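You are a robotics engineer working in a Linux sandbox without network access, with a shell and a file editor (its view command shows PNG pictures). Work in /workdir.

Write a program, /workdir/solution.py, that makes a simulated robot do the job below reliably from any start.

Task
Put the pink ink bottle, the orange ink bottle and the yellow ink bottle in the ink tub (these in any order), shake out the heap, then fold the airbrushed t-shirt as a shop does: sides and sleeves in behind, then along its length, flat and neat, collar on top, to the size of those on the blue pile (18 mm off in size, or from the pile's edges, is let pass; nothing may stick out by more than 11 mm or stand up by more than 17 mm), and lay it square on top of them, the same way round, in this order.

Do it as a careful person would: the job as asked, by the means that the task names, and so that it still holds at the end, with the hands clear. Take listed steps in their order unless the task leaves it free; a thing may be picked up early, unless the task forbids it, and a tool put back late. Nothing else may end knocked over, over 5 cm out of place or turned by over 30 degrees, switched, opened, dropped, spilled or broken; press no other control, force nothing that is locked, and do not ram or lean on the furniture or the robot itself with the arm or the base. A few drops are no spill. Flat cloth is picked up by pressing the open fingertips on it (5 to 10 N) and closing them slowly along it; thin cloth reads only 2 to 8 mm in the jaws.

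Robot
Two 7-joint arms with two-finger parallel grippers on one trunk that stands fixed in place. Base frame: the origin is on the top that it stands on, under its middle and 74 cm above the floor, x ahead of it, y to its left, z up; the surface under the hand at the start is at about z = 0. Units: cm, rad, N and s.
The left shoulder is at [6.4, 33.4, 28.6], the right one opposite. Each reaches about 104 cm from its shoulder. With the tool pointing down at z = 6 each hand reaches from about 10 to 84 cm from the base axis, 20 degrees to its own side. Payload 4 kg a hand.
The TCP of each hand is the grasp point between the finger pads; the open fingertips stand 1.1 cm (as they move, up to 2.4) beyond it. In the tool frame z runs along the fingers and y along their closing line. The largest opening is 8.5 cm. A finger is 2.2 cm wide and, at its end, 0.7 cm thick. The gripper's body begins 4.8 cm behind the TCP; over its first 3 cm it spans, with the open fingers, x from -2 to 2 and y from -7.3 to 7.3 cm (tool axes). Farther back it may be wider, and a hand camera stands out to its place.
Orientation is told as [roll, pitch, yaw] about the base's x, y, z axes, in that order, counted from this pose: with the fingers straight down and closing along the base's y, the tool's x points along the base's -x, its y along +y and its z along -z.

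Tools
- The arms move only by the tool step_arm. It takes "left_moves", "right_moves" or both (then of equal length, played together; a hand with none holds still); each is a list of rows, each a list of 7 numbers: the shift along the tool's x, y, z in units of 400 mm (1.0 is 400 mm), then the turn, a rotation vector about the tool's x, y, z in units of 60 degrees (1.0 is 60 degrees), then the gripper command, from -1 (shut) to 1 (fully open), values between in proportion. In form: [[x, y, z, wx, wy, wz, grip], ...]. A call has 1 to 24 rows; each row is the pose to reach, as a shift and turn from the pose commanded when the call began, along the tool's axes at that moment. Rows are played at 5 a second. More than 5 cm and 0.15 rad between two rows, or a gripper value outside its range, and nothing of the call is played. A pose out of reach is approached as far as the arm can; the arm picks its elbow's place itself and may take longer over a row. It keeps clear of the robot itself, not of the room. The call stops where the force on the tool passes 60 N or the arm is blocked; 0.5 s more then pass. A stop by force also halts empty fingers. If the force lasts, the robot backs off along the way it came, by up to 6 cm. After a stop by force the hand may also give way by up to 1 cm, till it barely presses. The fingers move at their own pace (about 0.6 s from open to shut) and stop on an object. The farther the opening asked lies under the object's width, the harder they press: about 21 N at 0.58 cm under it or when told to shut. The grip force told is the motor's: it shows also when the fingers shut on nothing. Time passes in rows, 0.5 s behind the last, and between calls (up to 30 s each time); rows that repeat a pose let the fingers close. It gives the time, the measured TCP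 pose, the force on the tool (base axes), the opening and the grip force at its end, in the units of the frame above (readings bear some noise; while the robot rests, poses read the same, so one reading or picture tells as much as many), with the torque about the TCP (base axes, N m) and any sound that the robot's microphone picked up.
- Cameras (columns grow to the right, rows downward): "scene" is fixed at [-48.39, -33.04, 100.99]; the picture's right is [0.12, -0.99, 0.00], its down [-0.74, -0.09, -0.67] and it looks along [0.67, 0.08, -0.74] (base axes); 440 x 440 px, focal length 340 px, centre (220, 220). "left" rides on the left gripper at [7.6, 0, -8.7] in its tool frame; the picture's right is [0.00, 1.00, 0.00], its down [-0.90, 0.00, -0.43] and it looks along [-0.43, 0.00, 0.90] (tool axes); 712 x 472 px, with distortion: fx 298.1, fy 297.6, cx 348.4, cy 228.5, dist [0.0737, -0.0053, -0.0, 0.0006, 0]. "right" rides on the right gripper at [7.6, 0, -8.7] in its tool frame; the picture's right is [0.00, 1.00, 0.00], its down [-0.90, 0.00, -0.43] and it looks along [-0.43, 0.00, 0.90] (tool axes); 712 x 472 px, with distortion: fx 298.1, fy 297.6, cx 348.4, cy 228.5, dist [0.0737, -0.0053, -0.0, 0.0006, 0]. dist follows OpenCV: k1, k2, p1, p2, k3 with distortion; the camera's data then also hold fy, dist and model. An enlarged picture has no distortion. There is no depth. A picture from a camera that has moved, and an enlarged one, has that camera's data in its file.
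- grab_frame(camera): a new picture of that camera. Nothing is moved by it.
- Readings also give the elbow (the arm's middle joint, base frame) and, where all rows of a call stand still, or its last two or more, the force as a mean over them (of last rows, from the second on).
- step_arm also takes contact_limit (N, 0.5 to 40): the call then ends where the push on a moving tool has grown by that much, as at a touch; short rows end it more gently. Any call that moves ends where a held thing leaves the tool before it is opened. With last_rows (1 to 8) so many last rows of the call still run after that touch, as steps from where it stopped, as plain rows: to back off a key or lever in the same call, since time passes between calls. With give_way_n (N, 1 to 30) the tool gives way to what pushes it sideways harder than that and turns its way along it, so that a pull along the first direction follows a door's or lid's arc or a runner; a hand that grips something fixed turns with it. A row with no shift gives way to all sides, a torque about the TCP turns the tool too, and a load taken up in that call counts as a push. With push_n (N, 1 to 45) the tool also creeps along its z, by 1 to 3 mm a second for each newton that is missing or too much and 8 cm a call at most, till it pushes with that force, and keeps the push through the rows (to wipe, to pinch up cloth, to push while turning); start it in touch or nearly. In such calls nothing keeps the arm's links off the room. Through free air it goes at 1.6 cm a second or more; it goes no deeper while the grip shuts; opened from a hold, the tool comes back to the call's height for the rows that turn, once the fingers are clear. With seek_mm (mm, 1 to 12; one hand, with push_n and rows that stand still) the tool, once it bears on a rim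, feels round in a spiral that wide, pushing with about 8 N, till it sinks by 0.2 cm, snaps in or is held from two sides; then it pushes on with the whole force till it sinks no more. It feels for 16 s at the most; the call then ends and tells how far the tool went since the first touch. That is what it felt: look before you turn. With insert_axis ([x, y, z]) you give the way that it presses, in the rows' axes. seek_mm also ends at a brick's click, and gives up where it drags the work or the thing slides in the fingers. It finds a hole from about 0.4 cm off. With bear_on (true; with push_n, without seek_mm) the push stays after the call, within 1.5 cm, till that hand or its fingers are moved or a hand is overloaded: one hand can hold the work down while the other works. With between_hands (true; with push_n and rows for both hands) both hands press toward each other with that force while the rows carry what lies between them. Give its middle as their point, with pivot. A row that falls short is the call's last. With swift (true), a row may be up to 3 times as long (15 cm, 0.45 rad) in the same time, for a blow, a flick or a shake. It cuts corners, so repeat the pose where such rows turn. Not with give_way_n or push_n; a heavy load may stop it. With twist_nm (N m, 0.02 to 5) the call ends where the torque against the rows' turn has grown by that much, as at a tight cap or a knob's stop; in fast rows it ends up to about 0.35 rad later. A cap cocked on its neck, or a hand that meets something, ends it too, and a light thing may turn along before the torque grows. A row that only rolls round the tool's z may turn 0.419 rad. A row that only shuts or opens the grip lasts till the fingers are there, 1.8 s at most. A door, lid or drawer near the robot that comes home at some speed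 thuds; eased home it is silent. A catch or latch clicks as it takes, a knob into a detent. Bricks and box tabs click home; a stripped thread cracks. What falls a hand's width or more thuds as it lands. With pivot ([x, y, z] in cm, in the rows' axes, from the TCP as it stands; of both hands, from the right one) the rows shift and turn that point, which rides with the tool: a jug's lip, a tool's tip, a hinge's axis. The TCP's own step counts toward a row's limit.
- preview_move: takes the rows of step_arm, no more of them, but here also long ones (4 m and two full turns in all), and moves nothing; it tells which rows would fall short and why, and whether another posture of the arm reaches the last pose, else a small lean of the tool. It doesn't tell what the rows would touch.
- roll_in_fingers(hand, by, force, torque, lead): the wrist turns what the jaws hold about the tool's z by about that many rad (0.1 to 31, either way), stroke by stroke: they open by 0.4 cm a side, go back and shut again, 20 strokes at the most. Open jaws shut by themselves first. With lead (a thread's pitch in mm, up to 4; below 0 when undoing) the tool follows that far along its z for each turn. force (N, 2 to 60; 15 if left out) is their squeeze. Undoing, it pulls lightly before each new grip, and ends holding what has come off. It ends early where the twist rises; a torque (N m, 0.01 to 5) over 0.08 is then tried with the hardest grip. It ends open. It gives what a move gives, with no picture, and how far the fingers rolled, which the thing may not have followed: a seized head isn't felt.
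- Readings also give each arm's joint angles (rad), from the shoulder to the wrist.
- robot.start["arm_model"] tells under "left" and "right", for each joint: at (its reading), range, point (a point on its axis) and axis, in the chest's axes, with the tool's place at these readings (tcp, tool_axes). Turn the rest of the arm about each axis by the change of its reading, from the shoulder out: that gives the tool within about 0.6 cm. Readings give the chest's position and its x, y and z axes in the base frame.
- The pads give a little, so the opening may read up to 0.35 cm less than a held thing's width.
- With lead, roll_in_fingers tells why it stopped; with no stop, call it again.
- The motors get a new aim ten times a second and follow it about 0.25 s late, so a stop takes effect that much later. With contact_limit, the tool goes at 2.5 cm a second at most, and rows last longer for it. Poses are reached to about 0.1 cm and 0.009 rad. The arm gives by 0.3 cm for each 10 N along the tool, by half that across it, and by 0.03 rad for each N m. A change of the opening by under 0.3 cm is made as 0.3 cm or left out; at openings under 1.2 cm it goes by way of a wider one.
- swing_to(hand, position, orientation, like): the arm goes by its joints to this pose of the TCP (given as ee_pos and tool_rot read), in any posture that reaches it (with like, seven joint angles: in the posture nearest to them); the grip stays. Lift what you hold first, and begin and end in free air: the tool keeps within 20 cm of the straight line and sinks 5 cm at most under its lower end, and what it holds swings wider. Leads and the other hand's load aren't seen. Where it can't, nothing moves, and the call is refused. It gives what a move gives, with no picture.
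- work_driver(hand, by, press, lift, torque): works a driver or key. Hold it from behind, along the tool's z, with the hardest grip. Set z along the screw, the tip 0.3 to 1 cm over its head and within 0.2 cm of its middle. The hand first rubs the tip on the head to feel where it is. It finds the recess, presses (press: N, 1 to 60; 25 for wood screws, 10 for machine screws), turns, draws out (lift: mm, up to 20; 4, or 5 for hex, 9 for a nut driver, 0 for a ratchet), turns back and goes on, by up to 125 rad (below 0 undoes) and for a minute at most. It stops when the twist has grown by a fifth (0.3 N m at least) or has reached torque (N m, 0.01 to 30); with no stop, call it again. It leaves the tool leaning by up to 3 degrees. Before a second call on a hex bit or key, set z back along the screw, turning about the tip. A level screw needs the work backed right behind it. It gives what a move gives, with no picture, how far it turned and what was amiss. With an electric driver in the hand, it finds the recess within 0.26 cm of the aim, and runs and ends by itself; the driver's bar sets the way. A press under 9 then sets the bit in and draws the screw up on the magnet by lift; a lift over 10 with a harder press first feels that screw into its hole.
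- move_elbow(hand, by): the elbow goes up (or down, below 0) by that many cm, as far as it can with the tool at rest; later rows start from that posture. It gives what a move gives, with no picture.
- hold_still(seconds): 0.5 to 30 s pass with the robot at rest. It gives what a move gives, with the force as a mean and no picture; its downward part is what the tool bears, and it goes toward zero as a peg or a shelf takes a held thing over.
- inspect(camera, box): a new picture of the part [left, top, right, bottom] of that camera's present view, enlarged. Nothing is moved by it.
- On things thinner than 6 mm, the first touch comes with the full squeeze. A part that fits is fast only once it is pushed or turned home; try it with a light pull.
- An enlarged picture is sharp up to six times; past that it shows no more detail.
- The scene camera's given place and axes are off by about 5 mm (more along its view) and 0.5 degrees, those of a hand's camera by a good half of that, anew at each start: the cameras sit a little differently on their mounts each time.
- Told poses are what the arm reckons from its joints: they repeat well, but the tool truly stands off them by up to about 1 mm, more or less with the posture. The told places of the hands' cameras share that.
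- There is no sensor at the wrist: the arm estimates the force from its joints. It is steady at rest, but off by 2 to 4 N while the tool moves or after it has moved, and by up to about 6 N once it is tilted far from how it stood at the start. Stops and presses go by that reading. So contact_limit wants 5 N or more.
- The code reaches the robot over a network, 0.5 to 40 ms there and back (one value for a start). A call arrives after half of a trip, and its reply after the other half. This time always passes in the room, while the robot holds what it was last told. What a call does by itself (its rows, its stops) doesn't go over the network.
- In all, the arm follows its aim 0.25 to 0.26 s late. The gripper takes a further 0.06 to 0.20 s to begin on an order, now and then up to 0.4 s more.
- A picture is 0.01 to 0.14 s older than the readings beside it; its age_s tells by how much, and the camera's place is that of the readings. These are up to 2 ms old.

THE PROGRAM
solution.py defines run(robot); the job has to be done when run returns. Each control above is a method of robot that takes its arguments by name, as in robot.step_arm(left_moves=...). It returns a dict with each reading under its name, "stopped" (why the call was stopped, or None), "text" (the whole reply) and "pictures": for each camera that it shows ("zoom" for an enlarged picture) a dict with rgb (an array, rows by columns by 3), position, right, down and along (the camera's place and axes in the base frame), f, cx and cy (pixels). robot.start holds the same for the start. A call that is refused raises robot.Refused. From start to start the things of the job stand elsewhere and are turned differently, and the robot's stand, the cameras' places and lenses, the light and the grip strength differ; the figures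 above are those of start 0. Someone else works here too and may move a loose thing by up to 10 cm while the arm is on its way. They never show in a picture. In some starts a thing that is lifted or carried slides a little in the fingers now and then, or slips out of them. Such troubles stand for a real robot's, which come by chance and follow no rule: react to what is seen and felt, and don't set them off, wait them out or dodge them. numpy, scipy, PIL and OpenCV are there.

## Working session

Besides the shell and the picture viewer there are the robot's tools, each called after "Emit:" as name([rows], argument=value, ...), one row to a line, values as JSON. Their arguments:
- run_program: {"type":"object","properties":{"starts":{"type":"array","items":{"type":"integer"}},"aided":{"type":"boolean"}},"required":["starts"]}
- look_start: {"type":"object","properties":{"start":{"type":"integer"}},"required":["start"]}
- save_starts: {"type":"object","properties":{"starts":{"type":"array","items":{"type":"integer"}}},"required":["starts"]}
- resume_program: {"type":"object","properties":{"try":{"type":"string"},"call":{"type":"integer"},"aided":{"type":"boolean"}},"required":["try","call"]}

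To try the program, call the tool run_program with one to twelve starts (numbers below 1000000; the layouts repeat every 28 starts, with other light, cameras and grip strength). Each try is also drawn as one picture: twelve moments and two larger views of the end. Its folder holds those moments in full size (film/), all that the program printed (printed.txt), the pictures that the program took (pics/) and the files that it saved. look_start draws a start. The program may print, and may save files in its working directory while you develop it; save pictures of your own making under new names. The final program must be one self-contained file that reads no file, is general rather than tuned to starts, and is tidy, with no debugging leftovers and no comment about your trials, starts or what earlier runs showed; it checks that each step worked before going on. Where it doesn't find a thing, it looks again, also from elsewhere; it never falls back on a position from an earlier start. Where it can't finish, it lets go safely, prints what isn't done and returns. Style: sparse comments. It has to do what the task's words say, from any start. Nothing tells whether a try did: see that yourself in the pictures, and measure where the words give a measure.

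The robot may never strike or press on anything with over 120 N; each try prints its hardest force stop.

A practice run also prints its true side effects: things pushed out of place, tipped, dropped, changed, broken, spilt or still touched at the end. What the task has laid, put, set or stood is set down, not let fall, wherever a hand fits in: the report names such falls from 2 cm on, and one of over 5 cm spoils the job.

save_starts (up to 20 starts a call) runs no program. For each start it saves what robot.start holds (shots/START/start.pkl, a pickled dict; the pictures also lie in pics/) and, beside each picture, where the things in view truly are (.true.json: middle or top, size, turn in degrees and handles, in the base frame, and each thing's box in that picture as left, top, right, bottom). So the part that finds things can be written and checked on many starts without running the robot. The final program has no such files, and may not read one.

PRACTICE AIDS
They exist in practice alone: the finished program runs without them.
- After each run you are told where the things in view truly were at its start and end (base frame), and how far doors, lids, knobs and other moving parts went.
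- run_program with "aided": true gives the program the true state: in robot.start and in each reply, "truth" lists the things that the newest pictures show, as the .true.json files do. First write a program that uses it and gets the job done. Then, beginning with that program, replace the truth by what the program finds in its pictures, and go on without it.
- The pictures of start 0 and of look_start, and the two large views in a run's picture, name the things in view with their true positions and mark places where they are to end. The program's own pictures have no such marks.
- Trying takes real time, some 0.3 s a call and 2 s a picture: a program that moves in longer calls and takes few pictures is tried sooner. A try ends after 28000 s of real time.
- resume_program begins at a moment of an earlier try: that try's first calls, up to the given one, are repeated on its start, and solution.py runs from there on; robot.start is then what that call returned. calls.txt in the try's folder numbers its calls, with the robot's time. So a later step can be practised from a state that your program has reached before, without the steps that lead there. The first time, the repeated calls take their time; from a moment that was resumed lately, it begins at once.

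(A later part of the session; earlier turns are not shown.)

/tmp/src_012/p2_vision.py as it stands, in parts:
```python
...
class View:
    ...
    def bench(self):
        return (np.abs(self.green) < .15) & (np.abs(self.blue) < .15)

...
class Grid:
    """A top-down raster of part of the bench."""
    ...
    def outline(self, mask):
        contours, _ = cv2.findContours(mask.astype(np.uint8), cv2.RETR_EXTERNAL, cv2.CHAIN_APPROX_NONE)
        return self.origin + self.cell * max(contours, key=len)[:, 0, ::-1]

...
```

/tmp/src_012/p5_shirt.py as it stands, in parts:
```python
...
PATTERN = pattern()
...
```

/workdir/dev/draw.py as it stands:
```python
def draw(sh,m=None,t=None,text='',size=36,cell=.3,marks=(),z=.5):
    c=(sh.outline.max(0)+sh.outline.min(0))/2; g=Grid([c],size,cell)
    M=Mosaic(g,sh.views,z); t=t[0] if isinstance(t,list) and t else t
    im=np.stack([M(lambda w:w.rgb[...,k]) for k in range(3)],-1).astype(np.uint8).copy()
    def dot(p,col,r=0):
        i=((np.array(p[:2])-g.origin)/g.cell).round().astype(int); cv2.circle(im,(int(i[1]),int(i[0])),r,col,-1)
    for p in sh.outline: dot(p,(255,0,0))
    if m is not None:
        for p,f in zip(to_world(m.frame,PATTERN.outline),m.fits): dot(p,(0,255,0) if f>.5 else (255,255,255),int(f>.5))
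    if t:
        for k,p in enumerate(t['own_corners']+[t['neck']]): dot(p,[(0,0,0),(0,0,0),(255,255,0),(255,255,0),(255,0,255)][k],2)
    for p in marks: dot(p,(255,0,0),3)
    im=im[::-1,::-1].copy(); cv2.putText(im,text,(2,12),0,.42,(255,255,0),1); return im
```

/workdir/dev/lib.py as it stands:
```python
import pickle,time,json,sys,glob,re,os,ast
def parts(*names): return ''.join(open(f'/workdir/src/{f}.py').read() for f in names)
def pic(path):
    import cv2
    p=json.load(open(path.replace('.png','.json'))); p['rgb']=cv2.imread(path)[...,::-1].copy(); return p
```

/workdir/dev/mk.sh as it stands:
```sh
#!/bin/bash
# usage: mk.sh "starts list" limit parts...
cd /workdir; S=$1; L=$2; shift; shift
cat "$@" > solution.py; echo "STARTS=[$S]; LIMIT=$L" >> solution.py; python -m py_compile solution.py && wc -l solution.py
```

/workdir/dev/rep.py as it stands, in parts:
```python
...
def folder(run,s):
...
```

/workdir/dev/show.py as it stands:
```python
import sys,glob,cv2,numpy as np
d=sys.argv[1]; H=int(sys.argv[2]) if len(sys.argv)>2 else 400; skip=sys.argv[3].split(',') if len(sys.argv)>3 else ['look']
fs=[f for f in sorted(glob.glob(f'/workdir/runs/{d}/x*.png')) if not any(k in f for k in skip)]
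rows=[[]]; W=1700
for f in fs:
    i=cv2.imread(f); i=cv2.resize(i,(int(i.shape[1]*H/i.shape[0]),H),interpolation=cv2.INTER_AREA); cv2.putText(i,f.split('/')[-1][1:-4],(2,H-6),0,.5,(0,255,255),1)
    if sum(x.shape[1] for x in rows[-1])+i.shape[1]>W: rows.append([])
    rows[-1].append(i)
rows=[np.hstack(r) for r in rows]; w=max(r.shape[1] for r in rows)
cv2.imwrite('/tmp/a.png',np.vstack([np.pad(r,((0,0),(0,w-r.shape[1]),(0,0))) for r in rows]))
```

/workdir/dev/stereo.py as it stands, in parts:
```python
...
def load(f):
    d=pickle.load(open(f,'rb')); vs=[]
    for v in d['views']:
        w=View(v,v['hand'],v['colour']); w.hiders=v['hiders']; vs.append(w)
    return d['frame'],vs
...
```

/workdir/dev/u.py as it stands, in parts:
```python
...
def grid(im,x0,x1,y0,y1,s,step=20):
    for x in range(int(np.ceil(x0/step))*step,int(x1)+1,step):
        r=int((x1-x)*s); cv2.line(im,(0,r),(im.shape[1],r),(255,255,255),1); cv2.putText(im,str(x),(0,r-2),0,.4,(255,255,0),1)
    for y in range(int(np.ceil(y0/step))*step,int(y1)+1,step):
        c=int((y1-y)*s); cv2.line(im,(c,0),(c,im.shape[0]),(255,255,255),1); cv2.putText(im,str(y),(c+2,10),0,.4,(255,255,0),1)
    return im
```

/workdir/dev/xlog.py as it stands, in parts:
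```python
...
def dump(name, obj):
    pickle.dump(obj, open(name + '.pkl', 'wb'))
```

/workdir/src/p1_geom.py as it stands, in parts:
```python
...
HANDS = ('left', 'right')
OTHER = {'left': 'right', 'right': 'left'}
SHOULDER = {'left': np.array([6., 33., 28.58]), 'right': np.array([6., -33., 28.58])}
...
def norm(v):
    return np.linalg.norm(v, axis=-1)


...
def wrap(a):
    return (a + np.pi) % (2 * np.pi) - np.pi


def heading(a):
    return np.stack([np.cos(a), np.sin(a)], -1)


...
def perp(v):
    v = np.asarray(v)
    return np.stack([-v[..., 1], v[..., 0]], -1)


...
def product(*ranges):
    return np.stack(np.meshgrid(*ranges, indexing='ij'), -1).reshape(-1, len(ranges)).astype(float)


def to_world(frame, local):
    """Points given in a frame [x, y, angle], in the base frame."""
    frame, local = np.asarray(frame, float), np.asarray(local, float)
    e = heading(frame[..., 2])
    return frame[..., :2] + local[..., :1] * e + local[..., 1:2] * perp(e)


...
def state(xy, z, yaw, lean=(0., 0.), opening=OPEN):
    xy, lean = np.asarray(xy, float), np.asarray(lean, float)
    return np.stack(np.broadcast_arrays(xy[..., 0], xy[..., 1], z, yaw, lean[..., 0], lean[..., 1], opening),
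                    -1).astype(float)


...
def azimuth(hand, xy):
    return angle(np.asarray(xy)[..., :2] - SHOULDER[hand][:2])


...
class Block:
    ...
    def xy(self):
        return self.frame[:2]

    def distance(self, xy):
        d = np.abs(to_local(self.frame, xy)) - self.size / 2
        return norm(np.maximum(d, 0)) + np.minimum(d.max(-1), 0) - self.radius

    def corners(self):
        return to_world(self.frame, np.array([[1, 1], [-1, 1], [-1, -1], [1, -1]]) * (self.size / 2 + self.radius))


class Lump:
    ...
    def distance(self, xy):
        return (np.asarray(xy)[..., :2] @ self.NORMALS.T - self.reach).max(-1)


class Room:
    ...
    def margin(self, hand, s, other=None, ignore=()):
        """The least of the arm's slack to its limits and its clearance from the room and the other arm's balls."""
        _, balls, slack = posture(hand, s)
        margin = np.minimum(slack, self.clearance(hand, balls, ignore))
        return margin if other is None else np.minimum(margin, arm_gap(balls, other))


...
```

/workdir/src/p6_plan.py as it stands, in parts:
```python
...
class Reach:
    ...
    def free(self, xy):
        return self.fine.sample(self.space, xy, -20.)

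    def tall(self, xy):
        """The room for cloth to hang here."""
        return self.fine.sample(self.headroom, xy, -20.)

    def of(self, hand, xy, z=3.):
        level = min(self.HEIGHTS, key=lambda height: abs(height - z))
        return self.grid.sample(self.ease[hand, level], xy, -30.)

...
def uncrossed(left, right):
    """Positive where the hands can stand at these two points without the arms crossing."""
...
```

```bash
cd /workdir; ls runs/015*/*.pkl; grep -v grab runs/015_start24/log.txt | grep -E "^##|w0\.|w1\.|w3\.|w7\.|w6\.|STOP|flip|rror" | cut -c1-300; python3 dev/stereo.py $(ls runs/015_start24/v*.pkl | head -3 | sed 's/runs.//; s/.pkl/:0/' | sed '3s/:0/:4.1/'); cp /tmp/a.png /tmp/b.png; python3 dev/show.py 015_start24 420
```

```text
runs/015_start24/v02.pkl
runs/015_start24/v04.pkl
runs/015_start24/v06.pkl
runs/015_start24/v07.pkl
runs/015_start24/x01.pkl
runs/015_start24/x03.pkl
## LOOK 1 call 3 area 563 score 46 print 3 frame [47.67 -3.73  0.44] {'own_corners': [[68.5, 6.2, 0.7], [63.4, 17.1, 1.4], [59.0, 5.0, 2.4], [59.5, 5.2, 0.6]], 'neck': [66.2, 10.9, 0.2], 'lies_open': 0.29, 'top_z': 3.7, 'size': None}
## R=20 measured [56.25  6.59  0.49] [24.56 23.67] taper -1.224705882352929 out 0.36611842796640026
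[6 t=616.0 R=31] step 9  |l [43.69, 12.05, 11.3] F[1.0, 1.7, 0.5] w3.53 
[7 t=617.5 R=33] swin  {'hand': 'left'} |l [43.74, 11.99, 11.35] F[0.7, 0.5, 0.7] w3.53 
[8 t=619.4 R=47] step 7  |l [43.83, 11.88, 3.05] F[-0.7, 2.0, 7.6] w3.56 
[9 t=620.9 R=53] step 1  |l [43.74, 11.81, 6.76] F[-1.3, 0.0, 0.4] w3.53 
[10 t=622.8 R=66] step 7  |l [45.6, 12.79, 3.04] F[-1.3, 3.8, 8.6] w3.56 
[11 t=623.6 R=72] step 1  |l [45.46, 12.89, 6.7] F[-0.8, 0.3, 1.1] w3.53 
[12 t=625.7 R=86] step 8  |l [52.21, 16.41, 3.08] F[-1.6, 3.2, 8.8] w3.53 
[13 t=626.5 R=92] step 1  |l [52.07, 16.4, 6.72] F[0.2, 0.7, 1.0] w3.53 
[22 t=639.8 R=114] step 24  |l [48.35, 10.85, 10.55] F[-0.8, 1.3, -0.7] w6.91 
[23 t=642.4 R=118] swin  {'hand': 'left'} |l [48.4, 10.8, 10.57] F[-0.2, 1.7, 0.3] w6.91 
[24 t=645.6 R=122] step 10  |r [55.56, -2.51, 10.58] F[-0.5, -2.2, -1.4] w6.91 
[25 t=647.5 R=124] swin  {'hand': 'right'} |r [55.55, -2.5, 10.65] F[0.4, 0.3, -0.2] w6.91 
[26 t=649.4 R=139] step 7  |l [48.3, 10.81, 2.59] F[-0.5, 2.4, 4.0] w6.98 |r [55.51, -2.37, 2.73] F[1.6, -2.5, 4.8] w6.95 
[27 t=651.8 R=169] step 9  |l [35.9, -0.55, 2.57] F[2.1, 2.8, 4.2] w6.98 |r [43.05, -13.82, 2.64] F[2.8, 1.9, 3.9] w6.98 
[30 t=656.8 R=184] step 3  |l [34.32, 44.51, 23.59] F[-0.6, 0.3, -1.3] w8.53 STOP stopped in row 3 (left hand): the arm was blocked (upper arm on something outside); the commanded pose is now 
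## LOOK 3 call 33 area 548 score 45 print 0 frame [ 35.73 -15.38   0.47] {'own_corners': [[56.2, -5.3, 0.6], [51.0, 6.0, 1.2], [46.8, -6.1, 2.4], [47.4, -5.9, 0.7]], 'neck': [54.1, 0.0, 0.2], 'lies_open': 0.3, 'top_z': 3.7, 'size': None}
## R=189 measured [43.97 -4.69  0.5 ] [24.26 23.21] taper -0.3494117647058793 out 0.396370356673609
## R=200 onto 3.1173665072649963 [60.55 38.37  2.51] -1.0816590032897606 21.1100931215819 {'left': array([48.66,  8.31,  2.96, -0.77, -0.22, -0.23,  5.4 ]), 'right': array([56.57, -8.1 ,  2.96, -1.07, -0.28, -0.15,  5.4 ])}
[45 t=680.1 R=256] step 11  |l [47.36, 6.51, 2.78] F[4.1, 5.4, 14.2] w0.72 |r [54.82, -9.21, 2.87] F[5.0, 2.5, 13.0] w0.97 
[46 t=680.9 R=265] step 1  |l [46.83, 6.55, 3.8] F[2.7, 0.3, 3.4] w0.5 |r [54.34, -9.32, 3.73] F[2.0, 1.0, 0.3] w0.79 
[47 t=685.4 R=316] step 19  |l [79.0, 35.07, 28.81] F[-1.3, -0.6, -2.0] w0.43 |r [68.76, 19.52, 28.81] F[2.1, -1.7, -1.6] w0.68 
[50 t=688.2 R=354] step 10  |l [65.36, 45.52, 8.03] F[-2.6, -0.4, 2.1] w0.47 |r [55.15, 29.93, 8.08] F[3.8, -1.7, 2.9] w0.68 
## PLACED 59 top 7.8 corners [ -9.93  11.43  -9.95 -11.03  11.15  -9.7   12.78  10.22] own [11.5   6.05  9.77 -5.63 -1.39  1.81 -0.44  0.52  8.88  0.66] [6.1, 6.1, 4.9, 5.9, 4.8] 5.5 [([66.2, 34.1, 3.1], 56.0), ([64.5, 34.0, 1.0], 54.0)] [65.85 34.48  2.51] [23.43 21.19]
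015_start24/v02 3 [array([56.,  4., 26.]), array([60.,  6., 26.]), array([52.,  2., 26.])]
015_start24/v04 3 [array([46., -7., 26.]), array([47., -3., 26.]), array([ 44., -11.,  25.])]
015_start24/v06 3 [array([65., 31., 30.]), array([69., 33., 30.]), array([61., 29., 29.])]
```

View /tmp/a.png

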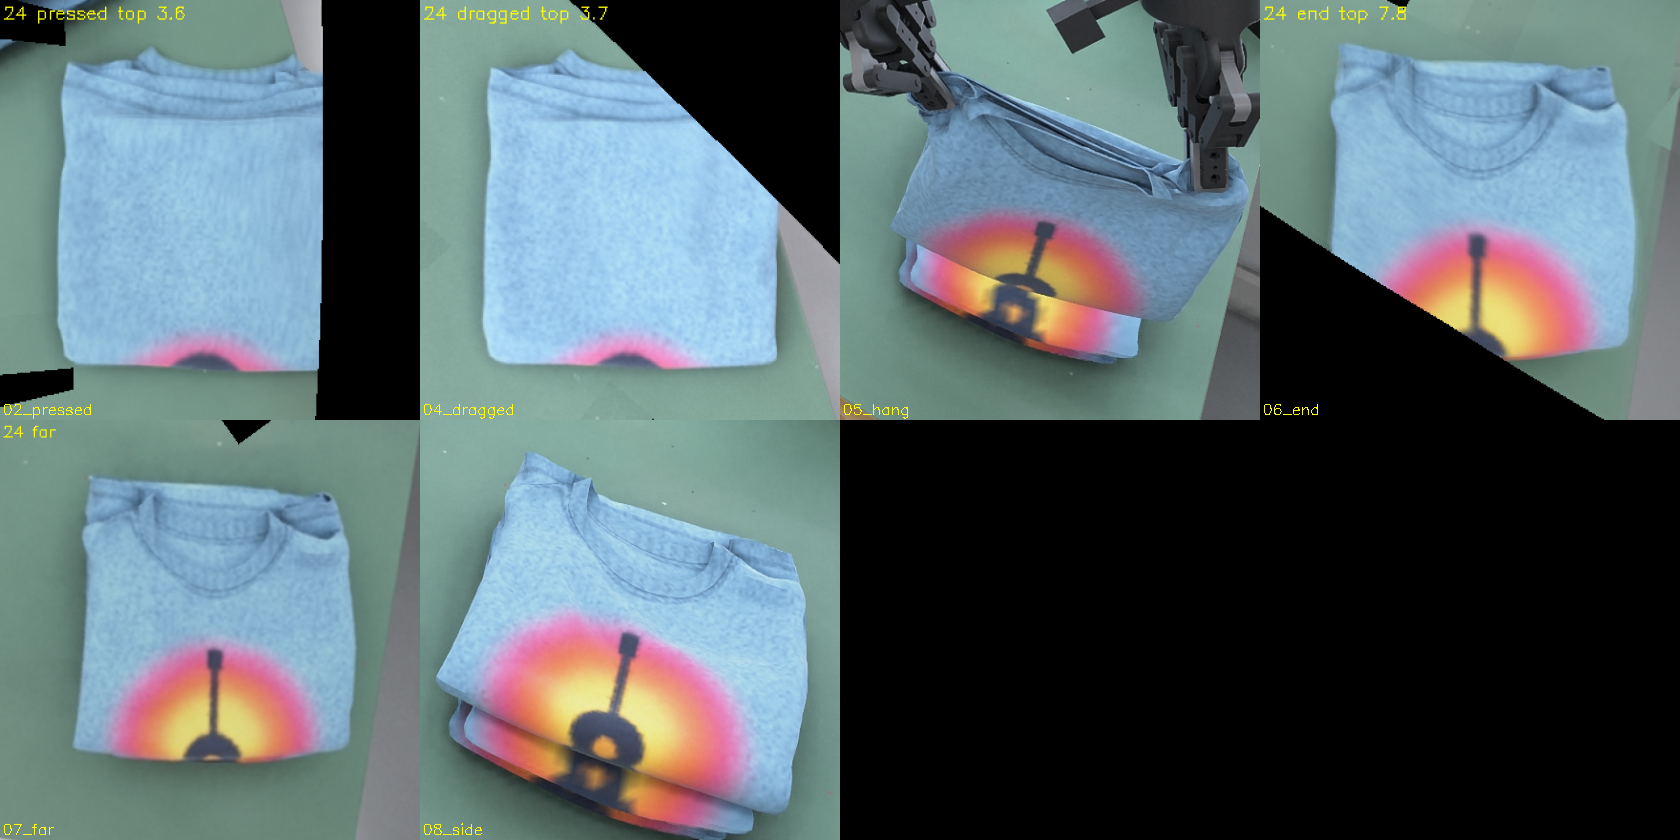

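View /tmp/b.png

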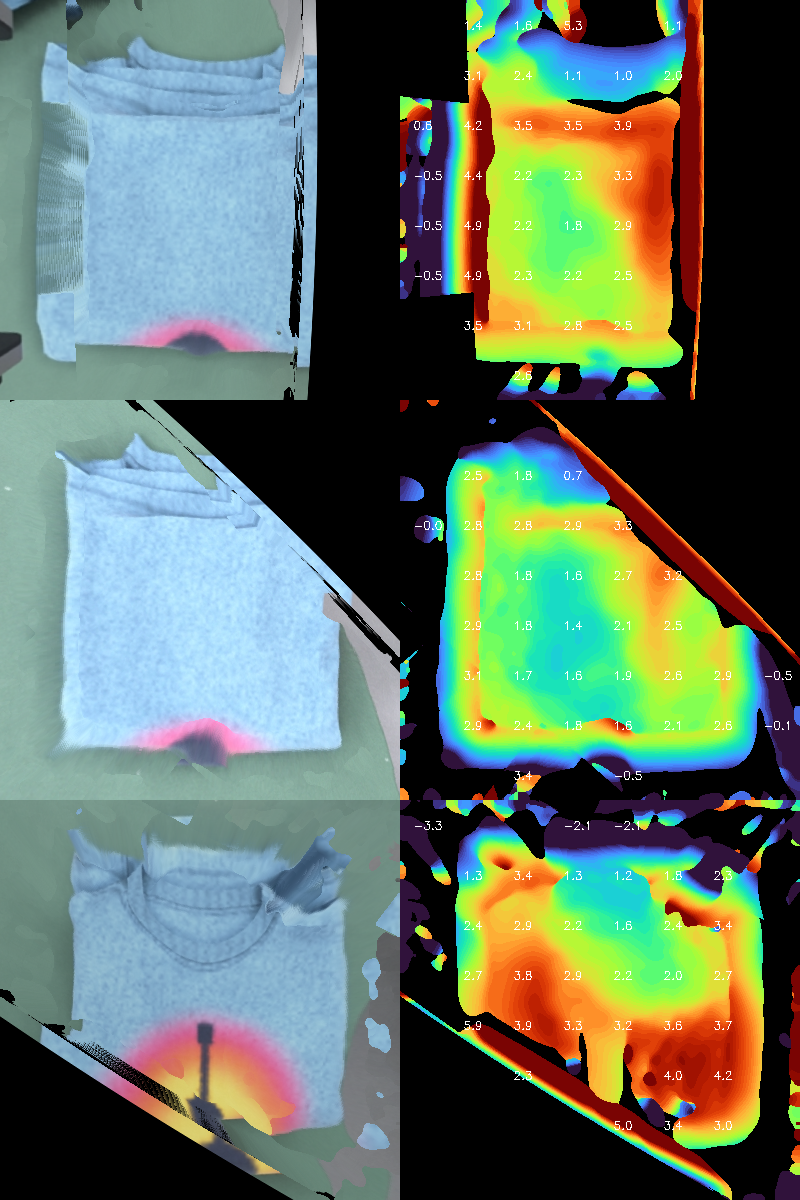

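```bash
cd /workdir
cp -r src /tmp/src_015; sed -n '/^\[26 /,/^\[36 /p' runs/015_start24/log.txt | cut -c1-330 | grep -v LOOK; cat > dev/t_all.py <<'E'
import sys; sys.path.insert(0,'/workdir/dev')
from rep import *
def table(room,grid,hand,tilt,N=24):
    near=(room.bench.distance(grid.xy)<4)&(norm(grid.xy-SHOULDER[hand][:2])<98); xy=grid.xy[near]; az=azimuth(hand,xy); out=np.full((N,)+near.shape,-30.)
    leans=np.arange(-.75,.76,.15)[:,None,None]
    for k in range(N):
        c=k*2*np.pi/N; best=-30
        for flip in (0,np.pi):
            yaw=az+wrap(c+np.pi/2+flip-az); L=leans*heading(yaw)+tilt*heading(c)
            s=state(xy-2.2*L,2.5,yaw,L,4.5); m=room.margin(hand,s)
            best=np.maximum(best,(np.minimum(m,6)+3*np.minimum(m-1,0)-7*np.abs(leans[...,0])-.5*np.abs(yaw-az)).max(0))
        out[k][near]=np.maximum(best,-30)
    return out
def look(T,grid,xy,c,slack):
    N=len(T); i=(xy-grid.origin)/grid.cell; best=-30
    for t in np.linspace(-slack,slack,3):
        k=((c+t)*N/2/np.pi)%N
        best=np.maximum(best,ndimage.map_coordinates(np.concatenate([T,T[:1]]),[k+0*i[...,0],i[...,0],i[...,1]],order=1,cval=-30)-2.5*abs(t))
    return best
for s in map(int,sys.argv[1:]):
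    rig,f=folder(None,s); room=rig.room; reach=f.reach; t0=time.time(); fn=f'/tmp/tab{s}.pkl'; grid=Grid(room.bench.corners(),6,4.)
    if not os.path.exists(fn): pickle.dump({(h,t):table(room,grid,h,t) for h in HANDS for t in (.06,.31)},open(fn,'wb'))
    T=pickle.load(open(fn,'rb')); pile=room.things['pile']
    F=reach.frames; P=lambda x,y:to_world(F,[x,y]); th=F[:,2]
    def pair(a,b,c,tilt,slack,first):
        o=OTHER[first]; u=uncrossed(*((a,b) if first=='left' else (b,a)))
        if c is None: return np.min([reach.of(first,a),reach.of(o,b),u+4],0)
        return np.min([look(T[first,tilt],grid,a,c,slack),look(T[o,tilt],grid,b,c,slack),u+4],0)
    res=[]
    for sg in (1,-1):
        pts=PATTERN.outline[::4].copy(); pts[:,1]=np.minimum(pts[:,1],11)*sg; pts=np.vstack([pts,product([10,25,40],[-8,0,8])])
        fit=np.min([reach.free(P(*p))+(3 if abs(p[1])>18 else 0) for p in pts],0)+4
        lay=np.max([np.min([pair(P(2,sg*11),P(43.6,sg*11),None,0,0,h)]+[np.minimum(reach.of(h,P(2,sg*(11-r)),z),reach.of(OTHER[h],P(43.6,sg*(11-r)),z)) for r,z in ((20,19),(36,42))]+[reach.tall(P(x,-sg*25))+2 for x in (2,12,23,33,44)],0) for h in HANDS],0)
        side=np.max([np.minimum(pair(P(1.8,-sg*16),P(35.7,-sg*25),th+sg*np.pi/2,.06,.4,h),pair(P(1.8,-sg*8),P(35.7,sg),None,0,0,h)) for h in HANDS],0)
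        H=np.max([np.minimum(pair(P(1.3,8.7),P(1.3,-8.7),th,.06,.4,h),pair(P(43,8.7),P(43,-8.7),None,0,0,h)) for h in HANDS],0)
        H2=np.max([np.minimum(pair(P(1.3,8.7),P(1.3,-8.7),th,.06,.4,h),pair(P(26,8.7),P(26,-8.7),None,0,0,h)) for h in HANDS],0)
        first='right' if pile.frame[2]!=99 and (perp(heading(pile.frame[2]))@[0,1])>0 else 'left'
        G=pair(P(44.5,9.3),P(44.5,-9.3),th+np.pi,.31,.4,first)
        res.append(np.column_stack([F,np.full(len(F),sg),fit,lay,side,H,H2,G]))
    R=np.vstack(res); print('==',s,f'{time.time()-t0:.0f}s','shoulders',rig.tab(SHOULDER['left']),rig.tab(SHOULDER['right']))
    for name,cols in (('lay+side',[4,5,6]),('+H',[4,5,6,7]),('+H2',[4,5,6,8]),('+H+G',[4,5,6,7,9])):
        sc=R[:,cols].min(1); i=sc.argmax(); print(f'{name:9s} best {sc[i]:5.1f} n>1 {(sc>1).sum():4d} hem',rig.tab(R[i,:2]),'collar',rig.tab(to_world(R[i,:3],[48,0])),R[i,3:])
E
(python3 dev/t_all.py 0 1 4 5 17 24 > /tmp/o1 2>&1 & python3 dev/t_all.py 3 10 13 20 22 2 14 > /tmp/o2 2>&1; wait); cat /tmp/o1 /tmp/o2
```

```text
[26 t=649.4 R=139] step 7  |l [48.3, 10.81, 2.59] F[-0.5, 2.4, 4.0] w6.98 |r [55.51, -2.37, 2.73] F[1.6, -2.5, 4.8] w6.95 
[27 t=651.8 R=169] step 9  |l [35.9, -0.55, 2.57] F[2.1, 2.8, 4.2] w6.98 |r [43.05, -13.82, 2.64] F[2.8, 1.9, 3.9] w6.98 
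[28 t=652.8 R=179] step 2  |l [35.73, -0.59, 11.47] F[-0.6, 0.5, 0.0] w8.53 |r [42.93, -13.98, 11.47] F[1.2, -1.7, -0.8] w8.53 
[29 t=655.5 R=182] step 8  |l [34.47, 34.59, 21.18] F[0.3, 0.0, -0.7] w8.53 
[30 t=656.8 R=184] step 3  |l [34.32, 44.51, 23.59] F[-0.6, 0.3, -1.3] w8.53 STOP stopped in row 3 (left hand): the arm was blocked (upper arm on something outside); the commanded pose is now 
[31 t=658.8 R=186] step 7  |r [29.62, -8.72, 38.0] F[1.5, -1.3, 0.3] w8.53 
[32 t=658.8 R=188] grab  {'camera': 'right'} 
[33 t=658.8 R=189] grab  {'camera': 'scene'} 
## R=189 measured [43.97 -4.69  0.5 ] [24.26 23.21] taper -0.3494117647058793 out 0.396370356673609
[34 t=661.3 R=192] step 6  |r [40.09, -0.3, 16.94] F[1.7, -0.6, 0.1] w8.53 
[35 t=661.3 R=193] grab  {'camera': 'right'} 
[36 t=662.4 R=195] step 2  |r [38.96, -4.59, 16.72] F[1.8, -2.0, -0.7] w8.53 
== 0 63s shoulders [126.  64.] [60. 64.]
lay+side  best   5.4 n>1  799 hem [106.  44.] collar [154.  44.] [  1.    6.    5.4   5.4  -4.8  -6.1 -30. ]
+H        best   2.0 n>1    4 hem [98. 32.] collar [145.3  40.3] [  1.    8.8   2.8   4.2   2.    2.1 -30. ]
+H2       best   3.7 n>1  152 hem [104.  32.] collar [151.3  23.7] [ -1.    8.9   4.6   3.7 -10.7   4.1 -30. ]
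+H+G      best  -0.4 n>1    0 hem [112.  30.] collar [66.9 46.4] [-1.  -0.2  0.4 -0.4  2.6 -3.1  1.3]
== 1 61s shoulders [130.5  69.3] [64.5 69. ]
lay+side  best   5.5 n>1 1358 hem [150.  34.] collar [104.9  50.4] [ -1.    7.    6.    5.5 -30.  -30.    4.3]
+H        best   2.9 n>1   68 hem [104.  52.] collar [145.6  28. ] [  1.    6.4   6.    3.5   2.9   2.9 -30. ]
+H2       best   4.8 n>1  391 hem [108.  40.] collar [156.  40.] [  1.    9.6   7.    5.   -6.    4.8 -30. ]
+H+G      best  -0.3 n>1    0 hem [122.  10.] collar [130.3  57.3] [-1.   8.5 -0.3  0.3  0.3  0.3  0.4]
== 4 56s shoulders [131.  68.] [65. 68.]
lay+side  best   5.5 n>1 1278 hem [148.  36.] collar [102.9  52.4] [ -1.    6.7   5.5   5.5 -30.  -30.   -0.4]
+H        best   2.8 n>1   59 hem [102.  44.] collar [143.6  20. ] [ -1.    9.3   3.9   4.3   2.8   3.5 -30. ]
+H2       best   4.3 n>1  327 hem [110.  40.] collar [158.  40.] [  1.    9.2   7.1   5.2  -7.5   4.3 -30. ]
+H+G      best   0.5 n>1    0 hem [132.  36.] collar [84. 36.] [-1.   3.1  0.6  0.5  0.8  1.3  0.9]
== 5 54s shoulders [121.   68.8] [55.  68.5]
lay+side  best   5.4 n>1 1120 hem [104.  44.] collar [152.  44.] [  1.    8.1   5.5   5.4 -11.1  -1.1 -30. ]
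+H        best   2.6 n>1   27 hem [80. 52.] collar [38.4 28. ] [ -1.    5.5   4.8   3.4   2.6   2.8 -30. ]
+H2       best   3.7 n>1  190 hem [78. 50.] collar [32.9 33.6] [ -1.    7.2   4.5   4.9  -0.5   3.7 -30. ]
+H+G      best   1.1 n>1    1 hem [110.  32.] collar [64.9 48.4] [-1.   1.1  4.1  1.7  3.5 -3.4  2.4]
== 17 60s shoulders [136.  64.] [70. 64.]
lay+side  best   5.5 n>1  816 hem [156.  36.] collar [108.7  44.3] [ -1.   10.    6.5   5.5 -30.  -30.    4.3]
+H        best   3.3 n>1  114 hem [106.  44.] collar [153.3  35.7] [  1.   10.3   3.4   3.8   3.3  -1.  -30. ]
+H2       best   3.6 n>1  206 hem [110.  38.] collar [155.1  21.6] [ -1.   11.    3.9   3.6  -1.9   5.4 -30. ]
+H+G      best  -0.3 n>1    0 hem [104.  14.] collar [128.   55.6] [ 1.   7.8 -0.3  0.5  0.7  2.6  0.1]
== 24 57s shoulders [60.8 15.9] [107.5  62.6]
lay+side  best   5.3 n>1  386 hem [78.  66.6] collar [30.  66.6] [ -1.    6.2   6.4   5.3   2.5   2.5 -18.7]
+H        best   4.3 n>1   98 hem [78.  60.6] collar [30.8 68.9] [ -1.    5.4   7.4   4.7   4.3   4.4 -25.6]
+H2       best   4.5 n>1  162 hem [76.  68.6] collar [28.  68.6] [ -1.    4.5   7.    5.5   2.7   5.1 -22.5]
+H+G      best   1.6 n>1    9 hem [58.  34.6] collar [66.4 81.9] [-1.   1.6  2.   2.4  3.   3.   2.3]
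== 3 56s shoulders [65. 31.] [131.  31.]
lay+side  best   5.4 n>1  615 hem [113.5  54. ] collar [161.5  54. ] [ -1.    5.7   5.5   5.4  -9.8  -0.5 -30. ]
+H        best   2.9 n>1   21 hem [101.5  56. ] collar [149.5  56. ] [ -1.    5.    4.4   5.3   2.9  -0.4 -30. ]
+H2       best   3.7 n>1   82 hem [115.5  56. ] collar [163.5  56. ] [ -1.    3.7   5.3   5.3 -13.6   3.7 -30. ]
+H+G      best   1.5 n>1    3 hem [71.5 60. ] collar [118.8  51.7] [-1.   1.5  2.7  5.3  2.6 -1.9  1.6]
== 10 64s shoulders [65.5 30.5] [131.5  30.5]
lay+side  best   5.4 n>1  701 hem [152.5  56. ] collar [105.2  47.7] [  1.    6.4   5.4   5.5 -30.  -30.   -4.8]
+H        best   2.0 n>1   15 hem [104.5  52. ] collar [152.5  52. ] [ -1.    5.7   3.8   5.3   2.   -6.  -30. ]
+H2       best   3.4 n>1  110 hem [110.5  62. ] collar [157.8  70.3] [  1.    3.4   5.    3.8 -11.7   3.8 -30. ]
+H+G      best   1.8 n>1    6 hem [78.5 46. ] collar [123.6  62.4] [-1.   3.3  1.8  5.3  3.1  2.3  2.3]
== 13 55s shoulders [64.5 30. ] [130.5  30. ]
lay+side  best   5.4 n>1  654 hem [111.5  53. ] collar [159.5  53. ] [ -1.    7.    6.2   5.4  -7.6  -1.4 -30. ]
+H        best   2.9 n>1   29 hem [101.5  53. ] collar [149.5  53. ] [ -1.    7.    2.9   5.3   3.   -3.5 -30. ]
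+H2       best   3.6 n>1  102 hem [115.5  55. ] collar [163.5  55. ] [ -1.    3.7   5.1   5.4 -14.3   3.6 -30. ]
+H+G      best   1.4 n>1    4 hem [73.5 59. ] collar [120.8  50.7] [-1.   3.9  2.7  5.3  1.6 -1.9  1.4]
== 20 56s shoulders [65.  30.5] [131.   30.5]
lay+side  best   5.4 n>1  709 hem [112.   53.5] collar [160.   53.5] [ -1.    7.    6.2   5.4  -7.6  -1.4 -30. ]
+H        best   2.1 n>1   14 hem [104.   53.5] collar [152.   53.5] [ -1.    6.9   4.7   5.3   2.1  -3.8 -30. ]
+H2       best   3.5 n>1   96 hem [116.   55.5] collar [164.   55.5] [ -1.    3.7   5.    5.3 -14.3   3.5 -30. ]
+H+G      best   1.4 n>1    7 hem [80.  45.5] collar [125.1  61.9] [-1.   2.3  1.4  4.8  3.8  3.1  1.4]
== 22 59s shoulders [65.  30.5] [131.   30.5]
lay+side  best   5.4 n>1  679 hem [152.  56.] collar [104.7  47.7] [  1.    6.2   5.4   5.5 -30.  -30.   -2.4]
+H        best   2.1 n>1   22 hem [74. 62.] collar [119.1  45.6] [-1.   3.   2.1  5.3  4.7 -1.2 -1.1]
+H2       best   3.4 n>1  106 hem [110.  62.] collar [157.3  70.3] [  1.    3.4   5.    3.8 -11.7   3.8 -30. ]
+H+G      best   1.8 n>1    7 hem [78. 46.] collar [123.1  62.4] [-1.   3.2  1.8  5.3  3.   0.3  2.3]
== 2 61s shoulders [60.5 25.3] [106.7  72.4]
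lay+side  best   5.3 n>1  244 hem [28.5 24.7] collar [65.3 55.6] [ -1.    5.9   5.4   5.3 -30.  -30.    2.3]
+H        best   2.8 n>1   11 hem [76.5 68.7] collar [28.5 68.7] [ -1.    2.9   6.8   2.8   2.9   4.7 -23.5]
+H2       best   2.8 n>1   30 hem [76.5 68.7] collar [28.5 68.7] [ -1.    2.9   6.8   2.8   2.9   4.7 -23.5]
+H+G      best  -0.5 n>1    0 hem [42.5 36.7] collar [42.5 84.7] [ 1.  -0.3  3.  -0.5 -0.5 -0.5  1.2]
== 14 58s shoulders [65.4 10.6] [112.1  57.3]
lay+side  best   5.7 n>1 1079 hem [76.8 56.3] collar [29.5 64.6] [ -1.    6.    6.9   5.7   5.    5.  -30. ]
+H        best   5.2 n>1  419 hem [78.8 60.3] collar [30.8 60.3] [ -1.    8.    7.1   5.6   5.2   5.4 -27.2]
+H2       best   5.5 n>1  530 hem [78.8 66.3] collar [30.8 66.3] [ -1.    7.    6.2   5.5   4.9   5.5 -26.1]
+H+G      best   2.1 n>1   26 hem [56.8 32.3] collar [73.2 77.4] [-1.   5.   2.9  3.   2.6  2.6  2.1]
```

```bash
cd /workdir; ls; ls dev src; wc -l src/*; cat dev/b.sh
```

```text
__pycache__
dev
pics
rooms
runs
shots
solution.py
src
start0
dev:
b.sh
base0.py
col.py
draw.py
e1.py
e2.py
e3.py
e4.py
e5.py
e6.py
e7.py
e8.py
e9.py
fake.py
folds.py
h0.py
k0.py
kin0.py
lib.py
load.txt
looks.py
maps.png
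maps.py
mast.py
mk.sh
off.py
rep.py
sheet.py
sheet0.png
sheet1.png
sheet2.png
show.py
stereo.py
sub.py
t.png
t2.png
t_a.py
t_all.py
t_b0.py
t_b1.py
t_bench.py
t_cal.py
t_cal2.py
t_cl.py
t_e8.py
t_e8b.py
t_feas.py
t_fold.py
t_follow.py
t_ik.py
t_map.py
t_plan.py
t_sh.py
t_th0.py
t_th1.py
t_th2.py
t_z.py
t_z2.py
tab.py
tile.py
tr.py
u.py
xlog.py

src:
p1_geom.py
p2_vision.py
p3_rig.py
p4_things.py
p5_shirt.py
p6_plan.py
p7_cloth.py
   309 src/p1_geom.py
   233 src/p2_vision.py
   300 src/p3_rig.py
   274 src/p4_things.py
   152 src/p5_shirt.py
   252 src/p6_plan.py
   531 src/p7_cloth.py
  2051 total
#!/bin/bash
cd /workdir; dev/mk.sh "$1" $2 src/p[1-9]*.py dev/xlog.py dev/draw.py dev/h0.py ${3:-dev/e5.py}
```

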